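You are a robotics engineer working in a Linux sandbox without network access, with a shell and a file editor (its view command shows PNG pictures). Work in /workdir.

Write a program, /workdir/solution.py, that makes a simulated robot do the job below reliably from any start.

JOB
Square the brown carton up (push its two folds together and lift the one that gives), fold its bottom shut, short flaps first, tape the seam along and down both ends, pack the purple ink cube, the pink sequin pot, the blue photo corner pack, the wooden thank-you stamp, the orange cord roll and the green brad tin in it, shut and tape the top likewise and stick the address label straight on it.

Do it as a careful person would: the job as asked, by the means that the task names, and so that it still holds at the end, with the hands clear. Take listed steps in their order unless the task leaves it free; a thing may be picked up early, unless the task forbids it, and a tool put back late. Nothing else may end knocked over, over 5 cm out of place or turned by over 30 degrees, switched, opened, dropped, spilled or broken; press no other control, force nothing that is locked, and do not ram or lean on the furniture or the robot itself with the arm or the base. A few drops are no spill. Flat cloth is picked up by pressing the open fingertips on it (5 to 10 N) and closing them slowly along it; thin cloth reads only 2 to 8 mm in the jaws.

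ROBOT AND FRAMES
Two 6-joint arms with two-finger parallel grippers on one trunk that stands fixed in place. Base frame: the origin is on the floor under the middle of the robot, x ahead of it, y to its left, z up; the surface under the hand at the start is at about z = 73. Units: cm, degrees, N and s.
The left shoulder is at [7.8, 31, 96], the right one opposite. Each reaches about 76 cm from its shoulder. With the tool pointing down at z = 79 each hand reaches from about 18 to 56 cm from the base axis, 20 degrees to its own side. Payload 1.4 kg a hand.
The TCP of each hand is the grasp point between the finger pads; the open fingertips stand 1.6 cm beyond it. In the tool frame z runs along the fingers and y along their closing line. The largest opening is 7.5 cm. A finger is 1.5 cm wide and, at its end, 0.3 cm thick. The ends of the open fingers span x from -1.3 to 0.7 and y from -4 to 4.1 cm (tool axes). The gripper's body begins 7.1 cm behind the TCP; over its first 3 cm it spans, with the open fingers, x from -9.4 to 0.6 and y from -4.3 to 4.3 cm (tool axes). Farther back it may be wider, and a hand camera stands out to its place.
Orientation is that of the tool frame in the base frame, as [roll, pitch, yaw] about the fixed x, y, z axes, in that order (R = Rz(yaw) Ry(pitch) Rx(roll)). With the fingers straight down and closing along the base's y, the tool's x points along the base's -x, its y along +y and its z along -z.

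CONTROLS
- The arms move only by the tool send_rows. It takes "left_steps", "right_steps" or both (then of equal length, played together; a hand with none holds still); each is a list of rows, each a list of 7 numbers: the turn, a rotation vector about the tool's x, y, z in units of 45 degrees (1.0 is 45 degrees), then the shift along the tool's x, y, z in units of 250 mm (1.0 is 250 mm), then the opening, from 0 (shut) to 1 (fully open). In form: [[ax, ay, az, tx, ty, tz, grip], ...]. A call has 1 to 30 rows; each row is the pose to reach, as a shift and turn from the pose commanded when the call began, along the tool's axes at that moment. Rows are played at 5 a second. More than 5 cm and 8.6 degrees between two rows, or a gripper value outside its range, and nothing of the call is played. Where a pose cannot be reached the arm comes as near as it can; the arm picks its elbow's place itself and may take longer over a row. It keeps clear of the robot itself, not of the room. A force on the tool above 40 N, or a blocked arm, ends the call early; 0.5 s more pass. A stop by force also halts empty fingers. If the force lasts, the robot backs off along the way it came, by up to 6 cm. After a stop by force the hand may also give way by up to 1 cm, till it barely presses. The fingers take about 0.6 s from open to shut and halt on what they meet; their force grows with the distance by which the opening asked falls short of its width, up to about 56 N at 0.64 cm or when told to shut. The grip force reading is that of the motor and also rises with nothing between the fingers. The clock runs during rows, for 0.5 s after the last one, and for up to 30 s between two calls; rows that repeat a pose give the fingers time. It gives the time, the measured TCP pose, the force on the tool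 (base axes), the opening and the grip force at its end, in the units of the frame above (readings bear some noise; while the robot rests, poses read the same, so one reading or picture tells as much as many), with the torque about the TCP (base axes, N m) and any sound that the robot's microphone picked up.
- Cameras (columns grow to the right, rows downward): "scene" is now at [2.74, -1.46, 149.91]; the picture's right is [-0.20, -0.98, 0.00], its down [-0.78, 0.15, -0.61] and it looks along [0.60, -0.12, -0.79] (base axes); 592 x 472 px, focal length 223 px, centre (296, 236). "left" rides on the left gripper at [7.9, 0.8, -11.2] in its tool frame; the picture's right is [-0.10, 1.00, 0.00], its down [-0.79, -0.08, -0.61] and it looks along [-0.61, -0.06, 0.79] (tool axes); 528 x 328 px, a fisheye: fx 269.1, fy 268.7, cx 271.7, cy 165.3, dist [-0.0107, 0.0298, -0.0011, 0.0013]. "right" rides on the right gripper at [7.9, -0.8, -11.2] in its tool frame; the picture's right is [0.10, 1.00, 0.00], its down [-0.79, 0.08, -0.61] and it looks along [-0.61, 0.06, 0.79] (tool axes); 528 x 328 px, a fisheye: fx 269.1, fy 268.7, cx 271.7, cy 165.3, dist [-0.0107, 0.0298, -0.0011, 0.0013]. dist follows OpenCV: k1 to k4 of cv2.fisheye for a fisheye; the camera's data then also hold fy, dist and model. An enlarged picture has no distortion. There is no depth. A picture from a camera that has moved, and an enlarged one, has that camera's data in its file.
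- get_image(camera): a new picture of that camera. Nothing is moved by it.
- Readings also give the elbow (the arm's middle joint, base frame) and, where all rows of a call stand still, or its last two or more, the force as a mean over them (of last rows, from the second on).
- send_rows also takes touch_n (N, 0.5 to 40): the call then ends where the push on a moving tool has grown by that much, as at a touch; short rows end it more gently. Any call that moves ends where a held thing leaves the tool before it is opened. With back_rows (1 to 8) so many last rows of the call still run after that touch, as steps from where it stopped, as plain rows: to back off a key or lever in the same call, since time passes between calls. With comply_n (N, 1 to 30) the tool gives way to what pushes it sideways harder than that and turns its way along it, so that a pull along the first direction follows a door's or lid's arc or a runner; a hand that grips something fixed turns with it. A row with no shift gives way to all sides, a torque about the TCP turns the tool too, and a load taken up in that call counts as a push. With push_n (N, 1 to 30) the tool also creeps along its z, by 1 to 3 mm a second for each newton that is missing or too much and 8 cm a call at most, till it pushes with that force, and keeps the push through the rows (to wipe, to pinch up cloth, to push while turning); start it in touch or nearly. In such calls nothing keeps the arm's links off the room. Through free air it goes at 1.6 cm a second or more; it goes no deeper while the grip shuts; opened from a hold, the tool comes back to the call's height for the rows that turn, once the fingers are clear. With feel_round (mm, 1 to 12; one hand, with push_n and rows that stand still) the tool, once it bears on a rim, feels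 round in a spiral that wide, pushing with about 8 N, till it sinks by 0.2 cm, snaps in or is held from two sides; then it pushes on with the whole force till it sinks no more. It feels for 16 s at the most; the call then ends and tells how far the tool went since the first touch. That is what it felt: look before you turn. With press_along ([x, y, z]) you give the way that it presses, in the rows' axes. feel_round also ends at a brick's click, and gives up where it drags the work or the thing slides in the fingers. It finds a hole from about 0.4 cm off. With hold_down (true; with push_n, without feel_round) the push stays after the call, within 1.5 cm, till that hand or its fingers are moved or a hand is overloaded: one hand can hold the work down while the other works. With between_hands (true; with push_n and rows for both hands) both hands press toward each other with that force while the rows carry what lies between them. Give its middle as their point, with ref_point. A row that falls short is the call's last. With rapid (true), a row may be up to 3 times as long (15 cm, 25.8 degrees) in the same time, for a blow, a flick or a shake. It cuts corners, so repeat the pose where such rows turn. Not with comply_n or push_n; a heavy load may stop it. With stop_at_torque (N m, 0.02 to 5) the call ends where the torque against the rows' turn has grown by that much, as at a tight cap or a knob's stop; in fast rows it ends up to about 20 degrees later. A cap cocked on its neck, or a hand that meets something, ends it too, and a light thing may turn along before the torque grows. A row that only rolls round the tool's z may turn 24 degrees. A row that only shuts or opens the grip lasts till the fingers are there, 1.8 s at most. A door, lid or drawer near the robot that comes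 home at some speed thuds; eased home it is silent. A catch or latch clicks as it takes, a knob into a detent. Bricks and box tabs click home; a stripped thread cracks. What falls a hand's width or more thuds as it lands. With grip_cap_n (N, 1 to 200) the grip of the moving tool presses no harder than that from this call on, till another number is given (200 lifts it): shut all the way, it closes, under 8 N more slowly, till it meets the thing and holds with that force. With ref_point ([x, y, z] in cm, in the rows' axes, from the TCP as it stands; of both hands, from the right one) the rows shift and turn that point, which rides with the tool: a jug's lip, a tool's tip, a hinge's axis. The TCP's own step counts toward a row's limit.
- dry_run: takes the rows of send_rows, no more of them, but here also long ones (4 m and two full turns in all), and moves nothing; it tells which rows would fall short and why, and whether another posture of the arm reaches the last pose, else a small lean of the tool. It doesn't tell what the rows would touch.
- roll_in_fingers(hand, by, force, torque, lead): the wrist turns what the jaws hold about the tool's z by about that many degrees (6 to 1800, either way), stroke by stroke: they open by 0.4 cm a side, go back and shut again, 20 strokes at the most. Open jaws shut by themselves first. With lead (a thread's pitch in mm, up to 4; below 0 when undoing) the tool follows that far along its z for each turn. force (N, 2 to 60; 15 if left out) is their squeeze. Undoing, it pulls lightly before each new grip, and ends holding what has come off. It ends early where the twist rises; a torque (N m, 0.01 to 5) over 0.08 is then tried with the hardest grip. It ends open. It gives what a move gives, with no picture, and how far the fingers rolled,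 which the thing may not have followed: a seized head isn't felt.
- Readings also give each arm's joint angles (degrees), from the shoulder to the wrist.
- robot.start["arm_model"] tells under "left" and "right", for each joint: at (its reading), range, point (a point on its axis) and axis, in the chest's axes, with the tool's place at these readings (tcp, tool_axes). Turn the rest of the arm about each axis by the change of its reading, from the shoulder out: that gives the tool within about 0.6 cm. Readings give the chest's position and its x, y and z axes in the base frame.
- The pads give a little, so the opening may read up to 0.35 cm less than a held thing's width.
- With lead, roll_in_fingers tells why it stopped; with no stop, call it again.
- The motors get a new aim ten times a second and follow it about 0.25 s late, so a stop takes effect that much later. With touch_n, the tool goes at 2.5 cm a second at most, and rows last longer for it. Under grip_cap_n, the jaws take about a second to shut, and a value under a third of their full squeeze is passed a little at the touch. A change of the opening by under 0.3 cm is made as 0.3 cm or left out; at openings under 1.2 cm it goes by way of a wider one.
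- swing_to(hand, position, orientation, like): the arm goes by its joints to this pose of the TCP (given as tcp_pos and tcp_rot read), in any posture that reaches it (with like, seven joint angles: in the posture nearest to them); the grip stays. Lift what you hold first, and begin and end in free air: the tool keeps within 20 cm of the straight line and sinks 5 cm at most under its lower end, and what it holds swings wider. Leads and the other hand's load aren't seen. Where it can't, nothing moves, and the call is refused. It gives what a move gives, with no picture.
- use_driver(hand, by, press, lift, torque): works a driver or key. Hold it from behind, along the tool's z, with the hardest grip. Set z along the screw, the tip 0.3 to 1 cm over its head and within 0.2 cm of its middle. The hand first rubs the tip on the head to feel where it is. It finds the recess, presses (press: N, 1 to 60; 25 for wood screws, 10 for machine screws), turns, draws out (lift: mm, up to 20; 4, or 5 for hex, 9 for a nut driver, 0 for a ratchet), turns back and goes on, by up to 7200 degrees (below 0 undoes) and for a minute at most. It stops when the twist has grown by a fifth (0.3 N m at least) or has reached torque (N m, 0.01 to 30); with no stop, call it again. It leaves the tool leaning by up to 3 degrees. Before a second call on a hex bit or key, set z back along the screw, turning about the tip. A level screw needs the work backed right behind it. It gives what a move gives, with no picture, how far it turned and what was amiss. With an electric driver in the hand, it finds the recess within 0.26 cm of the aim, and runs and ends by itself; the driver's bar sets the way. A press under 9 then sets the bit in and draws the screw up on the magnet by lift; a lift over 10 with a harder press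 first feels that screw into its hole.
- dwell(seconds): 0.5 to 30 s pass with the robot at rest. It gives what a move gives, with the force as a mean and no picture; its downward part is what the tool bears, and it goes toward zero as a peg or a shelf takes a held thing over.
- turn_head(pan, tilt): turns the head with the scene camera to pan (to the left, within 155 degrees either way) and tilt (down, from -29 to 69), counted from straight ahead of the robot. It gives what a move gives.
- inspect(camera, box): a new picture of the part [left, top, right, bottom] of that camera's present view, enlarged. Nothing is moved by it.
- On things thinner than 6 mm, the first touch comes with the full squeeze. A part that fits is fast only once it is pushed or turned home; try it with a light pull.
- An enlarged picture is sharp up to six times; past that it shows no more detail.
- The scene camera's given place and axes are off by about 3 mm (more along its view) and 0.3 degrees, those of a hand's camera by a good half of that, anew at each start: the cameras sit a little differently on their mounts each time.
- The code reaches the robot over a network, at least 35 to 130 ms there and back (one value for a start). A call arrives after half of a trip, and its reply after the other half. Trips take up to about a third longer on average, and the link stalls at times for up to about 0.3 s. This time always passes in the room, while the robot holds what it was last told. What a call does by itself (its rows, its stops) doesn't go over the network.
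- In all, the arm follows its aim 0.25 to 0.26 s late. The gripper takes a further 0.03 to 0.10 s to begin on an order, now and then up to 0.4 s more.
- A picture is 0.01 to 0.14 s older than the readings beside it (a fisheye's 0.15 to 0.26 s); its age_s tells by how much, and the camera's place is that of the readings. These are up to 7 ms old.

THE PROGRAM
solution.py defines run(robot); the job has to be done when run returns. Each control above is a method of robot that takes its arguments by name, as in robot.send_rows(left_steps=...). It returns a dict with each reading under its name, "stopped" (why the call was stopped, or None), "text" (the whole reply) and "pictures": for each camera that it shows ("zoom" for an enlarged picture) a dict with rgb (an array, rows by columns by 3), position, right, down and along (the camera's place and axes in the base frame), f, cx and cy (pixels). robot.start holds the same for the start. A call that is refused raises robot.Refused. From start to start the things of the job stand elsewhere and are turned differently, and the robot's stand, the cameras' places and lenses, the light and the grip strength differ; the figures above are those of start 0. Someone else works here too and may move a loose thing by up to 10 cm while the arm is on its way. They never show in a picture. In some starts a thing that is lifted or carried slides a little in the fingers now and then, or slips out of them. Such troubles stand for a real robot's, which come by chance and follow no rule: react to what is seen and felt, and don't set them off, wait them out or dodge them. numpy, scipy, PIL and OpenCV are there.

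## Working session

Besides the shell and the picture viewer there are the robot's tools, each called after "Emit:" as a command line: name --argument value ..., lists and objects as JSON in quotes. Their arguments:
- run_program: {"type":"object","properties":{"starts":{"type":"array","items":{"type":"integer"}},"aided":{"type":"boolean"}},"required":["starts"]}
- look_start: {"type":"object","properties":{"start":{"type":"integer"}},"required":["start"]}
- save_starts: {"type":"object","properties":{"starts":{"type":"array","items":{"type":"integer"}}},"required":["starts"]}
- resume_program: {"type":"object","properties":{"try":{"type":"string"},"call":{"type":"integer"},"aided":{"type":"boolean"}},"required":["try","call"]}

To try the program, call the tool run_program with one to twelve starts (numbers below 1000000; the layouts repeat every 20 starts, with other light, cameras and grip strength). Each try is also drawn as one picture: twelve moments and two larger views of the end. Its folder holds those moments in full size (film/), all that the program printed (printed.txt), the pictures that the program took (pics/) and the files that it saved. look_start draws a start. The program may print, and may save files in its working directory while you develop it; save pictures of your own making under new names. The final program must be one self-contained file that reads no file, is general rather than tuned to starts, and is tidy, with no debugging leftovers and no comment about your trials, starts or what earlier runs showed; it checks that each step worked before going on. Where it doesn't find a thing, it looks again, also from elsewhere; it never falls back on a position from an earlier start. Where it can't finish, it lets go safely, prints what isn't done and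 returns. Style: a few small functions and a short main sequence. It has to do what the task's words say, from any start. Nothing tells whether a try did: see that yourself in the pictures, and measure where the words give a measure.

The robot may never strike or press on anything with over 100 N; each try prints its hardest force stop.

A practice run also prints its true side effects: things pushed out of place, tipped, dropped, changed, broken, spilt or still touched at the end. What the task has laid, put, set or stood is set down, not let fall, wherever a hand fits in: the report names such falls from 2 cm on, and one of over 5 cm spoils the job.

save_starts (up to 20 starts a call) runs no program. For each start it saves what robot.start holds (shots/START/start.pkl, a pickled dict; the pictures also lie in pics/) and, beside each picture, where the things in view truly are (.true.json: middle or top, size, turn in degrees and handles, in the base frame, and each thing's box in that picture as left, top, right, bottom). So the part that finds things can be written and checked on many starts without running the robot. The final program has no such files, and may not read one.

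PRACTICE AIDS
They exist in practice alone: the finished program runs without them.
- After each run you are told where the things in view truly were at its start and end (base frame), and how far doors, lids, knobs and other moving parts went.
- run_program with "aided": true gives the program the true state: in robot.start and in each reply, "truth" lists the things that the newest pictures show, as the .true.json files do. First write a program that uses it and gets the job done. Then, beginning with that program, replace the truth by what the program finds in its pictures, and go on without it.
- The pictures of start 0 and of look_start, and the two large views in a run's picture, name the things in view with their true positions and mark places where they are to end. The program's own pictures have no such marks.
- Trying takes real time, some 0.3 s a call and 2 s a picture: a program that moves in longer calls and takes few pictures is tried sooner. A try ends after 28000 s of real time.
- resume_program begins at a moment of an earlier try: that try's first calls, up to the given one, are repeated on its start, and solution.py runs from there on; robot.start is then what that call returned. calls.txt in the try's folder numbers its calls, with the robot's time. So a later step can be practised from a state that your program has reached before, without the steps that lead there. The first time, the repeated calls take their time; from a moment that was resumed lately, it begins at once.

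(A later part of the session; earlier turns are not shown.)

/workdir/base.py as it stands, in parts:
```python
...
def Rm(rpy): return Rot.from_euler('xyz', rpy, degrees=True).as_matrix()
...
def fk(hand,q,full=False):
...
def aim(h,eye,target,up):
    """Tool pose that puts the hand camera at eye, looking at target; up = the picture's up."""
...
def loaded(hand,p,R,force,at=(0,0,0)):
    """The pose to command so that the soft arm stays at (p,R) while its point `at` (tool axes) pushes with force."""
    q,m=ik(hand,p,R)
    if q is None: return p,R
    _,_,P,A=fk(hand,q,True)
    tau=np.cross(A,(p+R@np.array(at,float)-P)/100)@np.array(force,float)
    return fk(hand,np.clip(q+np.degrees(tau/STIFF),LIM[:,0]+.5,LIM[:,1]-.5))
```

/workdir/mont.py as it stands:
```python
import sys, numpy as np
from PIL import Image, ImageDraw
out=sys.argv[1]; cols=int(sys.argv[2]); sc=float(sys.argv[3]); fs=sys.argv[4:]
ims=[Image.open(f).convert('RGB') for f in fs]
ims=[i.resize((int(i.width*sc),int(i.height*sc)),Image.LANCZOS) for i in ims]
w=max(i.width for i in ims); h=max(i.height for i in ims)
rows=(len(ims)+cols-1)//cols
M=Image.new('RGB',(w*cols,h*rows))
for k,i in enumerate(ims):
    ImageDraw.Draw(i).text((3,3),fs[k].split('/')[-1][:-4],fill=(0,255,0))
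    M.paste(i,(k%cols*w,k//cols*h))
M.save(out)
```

```bash
cd /workdir
cat > core.py <<'E'
import itertools

import cv2
import numpy as np
from scipy import ndimage, optimize
from scipy.spatial.transform import Rotation

X, Y, Z = np.eye(3)
TABLE = 73.0
HANDS = ("left", "right")
SIDE = {"left": 1, "right": -1}


class Failed(Exception):
    """A step of the job did not work."""


# ---------------------------------------------------------------- geometry

def vec(*values):
    return np.array(values, float)


def unit(v):
    return v / np.linalg.norm(v, axis=-1, keepdims=True)


def rot(axis, degrees):
    return Rotation.from_rotvec(np.multiply.outer(np.radians(degrees), axis)).as_matrix()


def turn_between(a, b):
    return np.degrees(Rotation.from_matrix(a.T @ b).magnitude())


def sin(degrees):
    return np.sin(np.radians(degrees))


def cos(degrees):
    return np.cos(np.radians(degrees))


def heading(v):
    return np.degrees(np.arctan2(v[..., 1], v[..., 0]))


def wrap(degrees, period=360):
    return (degrees + period / 2) % period - period / 2


DOWN = rot(Y, 180)


def tool(yaw=0, lean=0, pitch=0, roll=0):
    """Fingers down, rolled, their tips pitched ahead and leant to the left, all turned by yaw."""
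    return rot(Z, yaw) @ rot(X, lean) @ rot(Y, -pitch) @ DOWN @ rot(Z, roll)


# ---------------------------------------------------------------- the arms' model

LIMITS = vec((-148, 173), (-88, 118), (2, 175), (-88, 88), (2, 178), (-118, 118))
STIFFNESS = vec(250, 250, 250, 12.5, 12.5, 10)
UPPER_ARM, FOREARM, WRIST_LINK, WRIST = 26.4, 25.224, 7.4, vec(-4.4, 0, -16.63)
PARK = {"left": vec(-25, -35, 120, 75, 90, 0), "right": vec(-65, -20, 110, 70, 90, 0)}


def forward(hand, q):
    """Tool position and axes, and points along the arm, for arrays of joint angles."""
    s = -SIDE[hand]
    q1, q2, q3, q4, q5, q6 = np.moveaxis(np.asarray(q, float)[..., None], -2, 0)
    out, across = cos(q1) * X + sin(s * q1) * Y, cos(q1) * Y - sin(s * q1) * X

    def rising(angle):
        return cos(angle) * out + sin(angle) * Z

    shoulder = vec(6, -30 * s, 96) + 2 * out
    elbow = shoulder + UPPER_ARM * rising(90 - q2)
    joint = elbow + FOREARM * rising(103.76 - q2 - q3)
    link, up = rising(90 - q2 - q3 - q4), rising(180 - q2 - q3 - q4)
    wrist = joint + WRIST_LINK * link
    z = sin(q5) * link + s * cos(q5) * across
    x = np.cross(up, z) * sin(s * q6) - up * cos(q6)
    axes = np.stack([x, np.cross(z, x), z], -1)
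    back = elbow + 5 * rising(180 - q2 - q3)
    arm = [wrist, wrist + 5.5 * up, joint, (joint + wrist + 5 * up) / 2, (elbow + back) / 2]
    arm += [joint + (back - joint) * t for t in (.25, .5, .75)]
    return wrist - axes @ WRIST, axes, np.stack(arm, -2)


def inverse(hand, p, axes):
    """Joint angles for arrays of tool poses, and the degrees left to the nearest limit."""
    s = -SIDE[hand]
    w = p + axes @ WRIST - vec(6, -30 * s, 96)
    out = unit(w * (1, 1, 0))
    x, y, z = np.moveaxis(axes, -1, 0)
    pitch = np.degrees(np.arctan2(-z[..., 2], (z * out).sum(-1)))
    up = sin(pitch)[..., None] * out + cos(pitch)[..., None] * Z
    r = (w * out).sum(-1) - 2 - WRIST_LINK * cos(pitch)
    h = w[..., 2] + WRIST_LINK * sin(pitch)
    d = np.hypot(r, h)
    bend = np.arccos(np.clip((d * d + UPPER_ARM ** 2 - FOREARM ** 2) / (2 * d * UPPER_ARM), -1, 1))
    q2 = 90 - np.degrees(np.arctan2(h, r) + bend)
    q3 = 103.76 - q2 - np.degrees(np.arctan2(h - UPPER_ARM * cos(q2), r - UPPER_ARM * sin(q2)))
    q5 = np.degrees(np.arccos(np.clip(s * (z * np.cross(Z, out)).sum(-1), -1, 1)))
    q6 = np.degrees(np.arctan2(s * (y * up).sum(-1), -(x * up).sum(-1)))
    q = np.stack([s * heading(w), q2, q3, wrap(pitch - q2 - q3 + 90), q5, q6], -1)
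    margin = np.minimum(q - LIMITS[:, 0], LIMITS[:, 1] - q).min(-1)
    return q, np.minimum(margin, (51.2 - d) * 10)


def braced(hand, p, axes, *loads):
    """The pose to command so that the soft arm stays at (p, axes) while it exerts (force, tool point) loads."""
    q = inverse(hand, p, axes)[0]
    places, frames, _ = forward(hand, q + np.degrees(1e-4) * np.eye(6))
    torque = sum((places + frames @ at - p - axes @ at) @ force for force, at in loads) * 100
    return forward(hand, np.clip(q + np.degrees(torque / STIFFNESS), LIMITS[:, 0] + .5, LIMITS[:, 1] - .5))[:2]


def balls(hand, q, grip, extra=()):
    """The arm and the hand, without the fingertips, as balls: their middles and radii."""
    p, axes, arm = forward(hand, q)
    parts = [(-4.4, 0, -10, 3.1), (-4.4, 0, -13, 3.1), (-8.2, 0, -9.3, 1.7), (8, 0, -11.7, 2), (3.5, 0, -11.7, 1)]
    parts += [(x, y, -7, 1.3) for x in (-8.4, -4.4, -.6) for y in (-3.1, 0, 3.1)]
    for s, (x, z, radius) in itertools.product((1, -1), ((-8.3, -5.8, 1.3), (-.7, -5.8, 1.3), (-4.6, -3.6, .9), (-.4, -3.3, .9))):
        parts.append((x, s * (grip * 3.75 + radius), z, radius))
    parts = np.array(parts + list(extra))
    middles = p[..., None, :] + np.einsum("...ij,kj->...ki", axes, parts[:, :3])
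    return np.concatenate([middles, arm], -2), np.concatenate([parts[:, 3], (3.3, 4.2, 4.5, 4, 6, 4, 4.2, 4.5)])


def block(middle, half, axes=np.eye(3)):
    return np.asarray(middle, float), np.asarray(half, float), axes


def clearance(middles, radii, blocks):
    """The least gap between the balls and the blocks."""
    gaps = []
    for middle, half, axes in blocks:
        d = np.abs((middles - middle) @ axes) - half
        gaps.append((np.linalg.norm(np.maximum(d, 0), axis=-1) + np.minimum(d.max(-1), 0) - radii).min(-1))
    return np.min(gaps, 0)


def easiest(hand, options, poses, grip, blocks, cost=lambda *option: 0, extra=(), room=1.5):
    """Of all combinations of options, the one whose poses(...) keep best within reach and clear of the blocks."""
    options = list(itertools.product(*options))
    paths = [poses(*option) for option in options]
    q, margin = inverse(hand, *(np.array([[pose[i] for pose in path] for path in paths]) for i in (0, 1)))
    margin, gap = margin.min(-1), clearance(*balls(hand, q, grip, extra), blocks).min(-1)
    score = np.array([cost(*option) for option in options], float)
    score += np.maximum(0, 15 - margin) * 2 + np.maximum(0, 4 - margin) * 50
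    score += np.maximum(0, room - gap) * 30 + np.maximum(0, .4 - gap) * 200
    best = int(np.argmin(score))
    note("easiest", hand, options[best], "margin", margin[best].round(), "gap", gap[best].round(1))
    return options[best]


def free_way(hand, start, goal, grip, blocks, extra=()):
    """Joint angles from start to goal, by way of the posture that keeps the way short and clear."""
    extra = list(extra) + [(-.3, s * grip * 3.75, .6, 1.2) for s in (1, -1)]
    random = np.random.default_rng(0)
    vias = start + (goal - start) * random.uniform(.1, .9, (240, 1))
    vias += random.normal(size=(240, 6)) * (25, 30, 30, 25, 15, 15) * np.linspace(0, 1.3, 240)[:, None]
    vias = np.clip(vias, LIMITS[:, 0] + (0, 30, 25, 3, 10, 3), LIMITS[:, 1] - (0, 0, 20, 3, 10, 3))[:, None]
    t = np.linspace(0, 1, 13)[1:, None]
    ways = np.concatenate([start + (vias - start) * t, vias + (goal - vias) * t], 1)
    middles, radii = balls(hand, ways, grip, extra)
    length = np.linalg.norm(np.diff(middles[..., [0, -9], :], axis=1), axis=-1).sum((1, 2))
    lack = np.maximum(0, 4 - clearance(middles, radii, blocks))
    best = int(np.argmin(length / 2 + (lack ** 2).sum(1) * 3 + lack.max(1) * 30))
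    if lack[best].max() > 3: note("TIGHT way", hand, 4 - lack[best].max(), lack[best].argmax())
    return ways[best]


# ---------------------------------------------------------------- moving

class Arms:
    """The robot, with the pose and the grip that each hand was last told."""

    def __init__(self, robot):
        self.robot, self.reading = robot, robot.start
        self.aim = {hand: self.pose(hand) for hand in HANDS}
        self.grip = {hand: min(1.0, self.opening(hand) / 7.5) for hand in HANDS}

    def call(self, name, **arguments):
        reply = getattr(self.robot, name)(**arguments)
        if "left_tcp_pos" in reply:
            self.reading = reply
        return reply

    def pose(self, hand):
        axes = Rotation.from_euler("xyz", self.reading[hand + "_tcp_rot"], degrees=True).as_matrix()
        return np.array(self.reading[hand + "_tcp_pos"], float), axes

    def point(self, hand, at):
        p, axes = self.pose(hand)
        return p + axes @ at

    def force(self, hand):
        return np.array(self.reading[hand + "_contact_force"], float)

    def opening(self, hand):
        return self.reading[hand + "_opening"]

    def play(self, paths, step=3.0, turn=7.0, **options):
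        """Take the hands together through their lists of poses (position, axes[, grip]); False if stopped."""
        count = max(len(path) for path in paths.values())
        rows = {hand: [(*self.aim[hand], self.grip[hand])] for hand in paths}
        for i in range(count):
            legs = {hand: (rows[hand][-1], path[min(i, len(path) - 1)]) for hand, path in paths.items()}
            parts = max(max(np.linalg.norm(b[0] - a[0]) / step, turn_between(a[1], b[1]) / turn) for a, b in legs.values())
            parts = max(1, int(np.ceil(parts)))
            for hand, (a, b) in legs.items():
                swing = Rotation.from_matrix(a[1].T @ b[1]).as_rotvec()
                for t in np.arange(1, parts + 1) / parts:
                    axes = a[1] @ Rotation.from_rotvec(swing * t).as_matrix()
                    rows[hand].append((a[0] + (b[0] - a[0]) * t, axes, b[2] if len(b) > 2 else a[2]))
        check_rows(rows)
        for first in range(1, len(next(iter(rows.values()))), 30):
            steps = {}
            for hand in paths:
                (p0, axes0), chunk = self.aim[hand], rows[hand][first:first + 30]
                steps[hand + "_steps"] = [
                    [*(Rotation.from_matrix(axes0.T @ axes).as_rotvec(degrees=True) / 45).tolist(),
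                     *(axes0.T @ (p - p0) / 25).tolist(), float(grip)] for p, axes, grip in chunk]
                self.aim[hand], self.grip[hand] = chunk[-1][:2], chunk[-1][2]
            if self.call("send_rows", **steps, **options)["stopped"]:
                note("STOPPED", self.reading["stopped"])
                self.aim.update({hand: self.pose(hand) for hand in paths})
                return False
        return True

    def shift(self, step=3.0, **shifts):
        return self.play({hand: [(self.aim[hand][0] + by, self.aim[hand][1])] for hand, by in shifts.items()}, step)

    def jaws(self, **grips):
        return self.play({hand: [(*self.aim[hand], grip)] * 3 for hand, grip in grips.items()})

    def travel(self, goals, blocks, extra=()):
        """Bring the hands through free air to their goals (position, axes, grip)."""
        paths = {}
        for hand, (p, axes, grip) in goals.items():
            ends = inverse(hand, *self.aim[hand])[0], inverse(hand, p, axes)[0]
            way = free_way(hand, *ends, max(grip, self.grip[hand]), blocks, extra if hand == "right" else ())
            paths[hand] = [(*pose, grip) for pose in zip(*forward(hand, way)[:2])]
        if not self.play(paths, 4.5, 8.0):
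            raise Failed("an arm met something on its way")

    def park(self, blocks, *hands):
        self.travel({hand: (*forward(hand, PARK[hand])[:2], self.grip[hand]) for hand in hands or HANDS}, blocks)

    def settle(self, goals, tolerance=.12):
        """Correct the commands for sag and friction until the hands read as at their goals (position, axes)."""
        for _ in range(3):
            errors = {hand: goal[0] - self.pose(hand)[0] for hand, goal in goals.items()}
            errors = {hand: error for hand, error in errors.items() if np.linalg.norm(error) > tolerance}
            if errors:
                self.shift(**{hand: np.clip(error * .8, -1, 1) for hand, error in errors.items()})

    def touch_down(self, hand, reach=3.0):
        """Lower the hand until it no longer follows; the height that it then reads."""
        for _ in range(int(reach / .4)):
            before = self.pose(hand)[0][2]
            self.shift(**{hand: -.4 * Z})
            height = self.pose(hand)[0][2]
            if self.force(hand)[2] > 3.5 and before - height < .22 and height > self.aim[hand][0][2] + .1:
                return height
        raise Failed("a hand did not find the surface under it")
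E
cat > aid.py <<'E'
from core import *
import os, re, json, pickle
np.set_printoptions(precision=2, suppress=True, linewidth=170)
CALLS=[0]
def note(*a):
    print(f'[{CALLS[0]}]', *[(np.round(x,1) if isinstance(x,(float,np.ndarray)) else x) for x in a])
def check_rows(rows):
    for h,r in rows.items():
        q,m=inverse(h,np.array([x[0] for x in r]),np.array([x[1] for x in r]))
        if m[1:].min()<.4: note('REACH',h,m.argmin(),len(m),r[m.argmin()][0],q[m.argmin()].round())
_call=Arms.call
TRUTH={}
def _c(self,name,**k):
    r=_call(self,name,**k); CALLS[0]+=1
    if r.get('truth'): TRUTH.update({t['name']:t for t in r['truth']}); TRUTH['_now']={t['name']:t for t in r['truth']}
    return r
Arms.call=_c
def start_no(): return int(re.findall(r'start(\d+)',os.getcwd())[-1])
def state(tag=''):
    s=[]
    for k,t in TRUTH.get('_now',{}).items():
        if 'carton' in k:
            n=''.join(w[0] for w in k.split()[2:]) or 'C'
            if n=='i': s.append(f"in{t['top']},{t['yaw']}")
            elif 'now' in t: s.append(f"{n}={t['now']:.0f}")
            else: s.append(f"C{t['centre']} yaw{t['yaw']} tilt{t['tilt']}")
    note(tag,' '.join(s))
def show(arms,tag,*hands,at=np.zeros(3)):
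    for h in hands or HANDS:
        p,R=arms.pose(h); pc,Rc=arms.aim[h]
        note(tag,h[0],arms.point(h,at),'err',p-pc,'rerr',Rotation.from_matrix(R@Rc.T).as_rotvec(degrees=True),'F',arms.force(h),'o',arms.opening(h))
def snap(arms,P,half=30,cam='scene'):
    from base import project
E
python3 - <<'E'
import core, base, col, numpy as np
rng=np.random.default_rng(1)
for h in ('left','right'):
  for i in range(3):
    q=np.array([0,20,90,40,90,0])+rng.normal(size=6)*25
    p,R,arm=core.forward(h,q); p2,R2=base.fk(h,q)
    print(abs(p-p2).max().round(3),abs(R-R2).max().round(4),abs(core.inverse(h,p,R)[0]-q).max().round(3))
    a=core.braced(h,p,R,(np.array([3,4,5.]),np.array([1,2,3.]))); b=base.loaded(h,p,R,[3,4,5],[1,2,3]); print(a[0]-b[0])
print(abs(core.DOWN-base.Rm([180,0,180])).max())
E
python3 - <<'E'
import pickle
s=pickle.load(open('/workdir/runs/006_start9/survey.pkl','rb')); print(type(s), list(s)[:10] if hasattr(s,'__iter__') else s)
E
tail -5 runs/027_start11/calls.txt
```

```text
0.0 0.0 0.0
[-0.  0. -0.]
0.0 0.0 0.0
[-0.  0.  0.]
0.0 0.0 0.0
[-0.  0. -0.]
0.0 0.0 0.0
[-0. -0. -0.]
0.0 0.0 0.0
[-0. -0. -0.]
0.0 0.0 0.0
[-0. -0. -0.]
1.2246467991473532e-16
<class 'dict'> ['truth', 'pics']
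39 256.3 s dwell
40 286.9 s dwell
41 289.5 s send_rows
42 300.1 s dwell
43 302.4 s send_rows
```

```bash
cd /workdir; python3 - <<'E'
import pickle
for i in range(10):
    s=pickle.load(open(f'/workdir/runs/006_start{i}/survey.pkl','rb'))
    T=s['truth']
    if isinstance(T,list): T={t['name']:t for t in T}
    if i==0: print(list(T))
    print(i,[(k.split()[-1],T[k].get('centre'),T[k].get('yaw')) for k in T if k in ('brown carton','teal tape gun','supplies tray','label feeder') or 'card' in k or 'sheet' in k])
print(T['supplies tray'],T['label feeder'],T['teal tape gun'])
E
cat top.py; python3 mont.py pics/m.png 4 0.55 $(for i in 0 1 2 3 4 5 6 7 8 9; do echo runs/006_start$i/pics/004_scene.png; done)
```

```text
['brown carton', 'purple ink cube', 'brown carton inside', 'pink sequin pot', 'blue photo corner pack', 'wooden thank-you stamp', 'orange cord roll', 'green brad tin', 'address label', 'window handle', 'brown carton left bottom flap', 'brown carton front bottom flap', 'brown carton left wall', 'brown carton back bottom flap', 'brown carton left top flap', 'brown carton back wall']
0 [('carton', [55.8, -20.5, 73.2], -85.0)]
1 [('carton', [41.7, -12.7, 73.2], -106.0), ('tray', [37.9, 22.8, 73.5], -98.0), ('gun', [46.5, -50.6, 75.9], 3.0)]
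2 [('tray', [49.3, 15.6, 73.5], 72.0), ('feeder', [71.6, 6.1, 76.7], -96.0)]
3 [('carton', [40.4, -26.4, 73.2], -75.0), ('tray', [39.7, 8.7, 73.5], 93.0)]
4 [('tray', [42.3, 13.5, 73.5], -93.0)]
5 [('carton', [50.6, -16.7, 73.2], -88.0), ('tray', [39.8, 14.1, 73.5], -88.0), ('gun', [47.4, -53.7, 75.9], 14.0)]
6 [('carton', [35.4, -14.5, 73.2], -78.0), ('tray', [32.9, 16.7, 73.5], -90.0), ('gun', [37.5, -51.3, 75.9], 1.0)]
7 [('carton', [49.3, -18.8, 73.2], -110.0), ('tray', [38.0, 16.6, 73.5], 91.0), ('feeder', [60.5, 13.7, 76.7], -80.0)]
8 [('tray', [44.0, 16.5, 73.5], -90.0)]
9 [('tray', [42.2, 13.4, 73.5], -105.0)]
from base import *
import pickle,glob,sys
def topview(c,x0,x1,y0,y1,z,res):
    X,Y=np.meshgrid(np.arange(x1,x0,-1/res),np.arange(y1,y0,-1/res),indexing='ij')
    uv=project(c,np.stack([X,Y,np.full_like(X,z)],-1)).astype(np.float32)
    return cv2.remap(c['rgb'],uv[...,0],uv[...,1],cv2.INTER_LINEAR)
if __name__=='__main__':
  ims=[]
  for f in sys.argv[1:]:
    d=pickle.load(open(f+'/survey.pkl','rb'))
    im=topview(d['pics'][0],5,90,-80,55,73,4.3)
    for x in range(10,90,10): cv2.line(im,(0,int((90-x)*4.3)),(12,int((90-x)*4.3)),(0,255,0)); cv2.putText(im,str(x),(12,int((90-x)*4.3)+4),0,.35,(0,255,0))
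    for y in range(-70,60,10): cv2.line(im,(int((55-y)*4.3),0),(int((55-y)*4.3),8),(0,255,0)); cv2.putText(im,str(y),(int((55-y)*4.3)-8,20),0,.35,(0,255,0))
    cv2.putText(im,f.split('_')[-1],(300,350),0,.6,(255,255,0))
    ims.append(im)
  while len(ims)%3: ims.append(ims[0]*0)
  cv2.imwrite('pics/m.png',np.vstack([np.hstack(ims[i:i+3]) for i in range(0,len(ims),3)])[...,::-1])Traceback (most recent call last):
  File "<stdin>", line 8, in <module>
KeyError: 'label feeder'
```

View /workdir/pics/m.png

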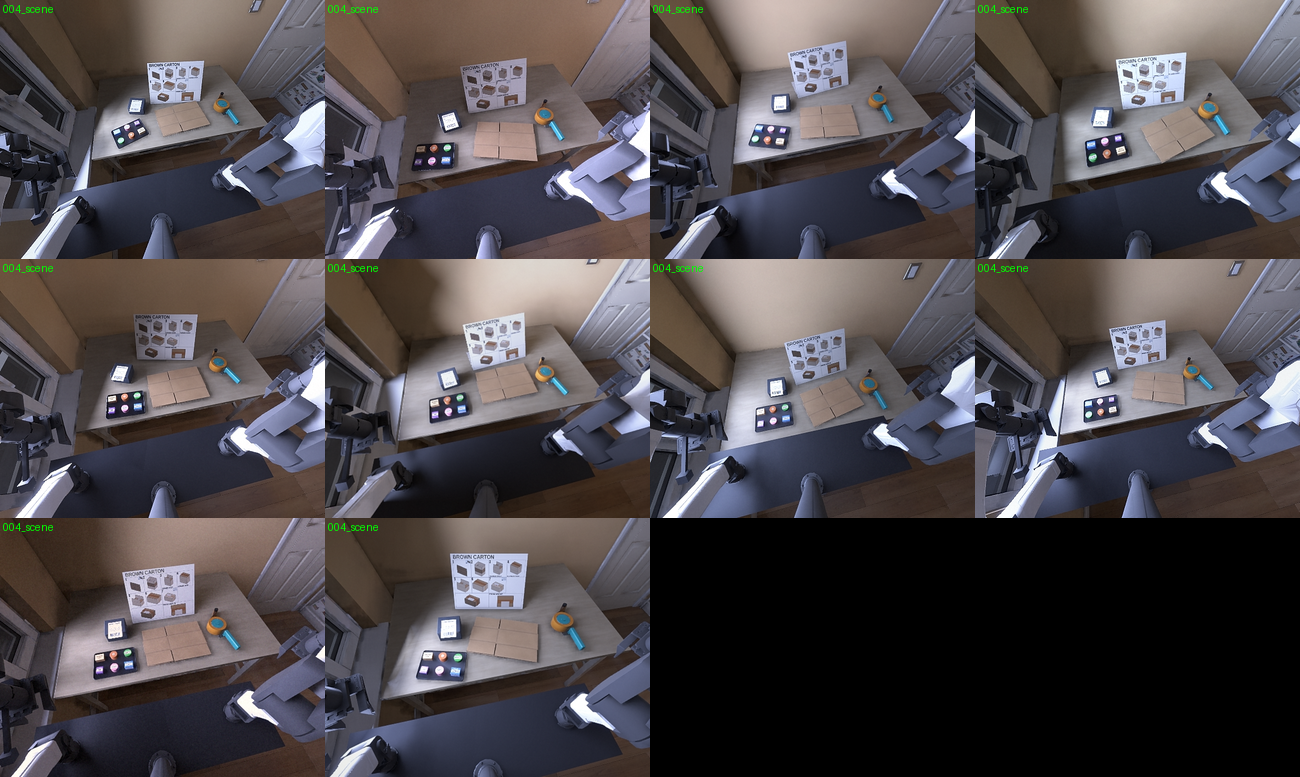

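```bash
cd /workdir; cat > cam.py <<'E'
from core import *


# ---------------------------------------------------------------- cameras

def project(picture, points):
    """Pixels (column, row) of points in the base frame, in a picture without distortion."""
    d = points - picture["position"]
    across = np.stack([d @ picture["right"], d @ picture["down"]], -1)
    return vec(picture["cx"], picture["cy"]) + picture["f"] * across / (d @ picture["along"])[..., None]


def at_height(picture, pixels, z):
    """The points at height z that these pixels show."""
    across = (pixels - vec(picture["cx"], picture["cy"])) / picture["f"]
    rays = across @ np.array([picture["right"], picture["down"]]) + picture["along"]
    return picture["position"] + rays * (z - picture["position"][2]) / rays[..., 2:]


def corners(middle, half, axes=np.eye(3)):
    return middle + (np.array(list(itertools.product((-1, 1), repeat=3))) * half) @ axes.T


class Eye:
    """The head camera, aimed at the table."""

    def __init__(self, arms):
        self.arms = arms
        arms.call("turn_head", pan=-15, tilt=55)
        self.whole = arms.call("get_image", camera="scene")["pictures"]["scene"]

    def look(self, points):
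        """An enlarged picture that holds these points."""
        size = vec(*self.whole["rgb"].shape[1::-1])
        pixels = project(self.whole, points)
        low, high = pixels.min(0), pixels.max(0)
        half = size * np.clip(((high - low) / size).max(), 1 / 6, 1) / 2
        middle = np.clip((low + high) / 2, half, size - half)
        box = np.concatenate([middle - half, middle + half]).round().astype(int).tolist()
        return self.arms.call("inspect", camera="scene", box=box)["pictures"]["zoom"]
E
cat > mk.sh <<'E'
#!/bin/bash
cat "$@" | grep -v '^from \(base\|dev\|col\|core\|aid\|cam\|see\|job\|box\) import' > /workdir/solution.py
E
cat > s1.py <<'E'
from cam import *
def run(robot):
    arms=Arms(robot); T0={t['name']:t for t in robot.start['truth']}
    arms.park([block((50,0,63),(100,100,20))])
    eye=Eye(arms); P={'whole':eye.whole}
    P['table']=eye.look(corners(vec(48,-18,73),(32,52,0)))
    T=dict(T0); T.update(TRUTH)
    c=np.array(T['brown carton inside']['top'])+(4,-7,-7.8)
    P['carton']=eye.look(corners(c,(19,24,0)))
    P['gun']=eye.look(corners(np.array(TRUTH['teal tape gun']['centre']) if 'teal tape gun' in TRUTH else vec(c[0],-54,76),(18,13,3)))
    P['tray']=eye.look(corners(np.mean([T[k]['centre'] for k in T if k.split()[0] in ('purple','pink','blue','wooden','orange','green')],0),(11,14,2)))
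    P['label']=eye.look(corners(np.array(T['address label']['centre']),(10,10,0)))
    T.update(TRUTH); T.pop('_now')
    pickle.dump(dict(truth=T,pics=P),open('survey.pkl','wb'))
E
./mk.sh core.py aid.py cam.py s1.py; python3 -c "import solution"
```

```text
(no output)
```

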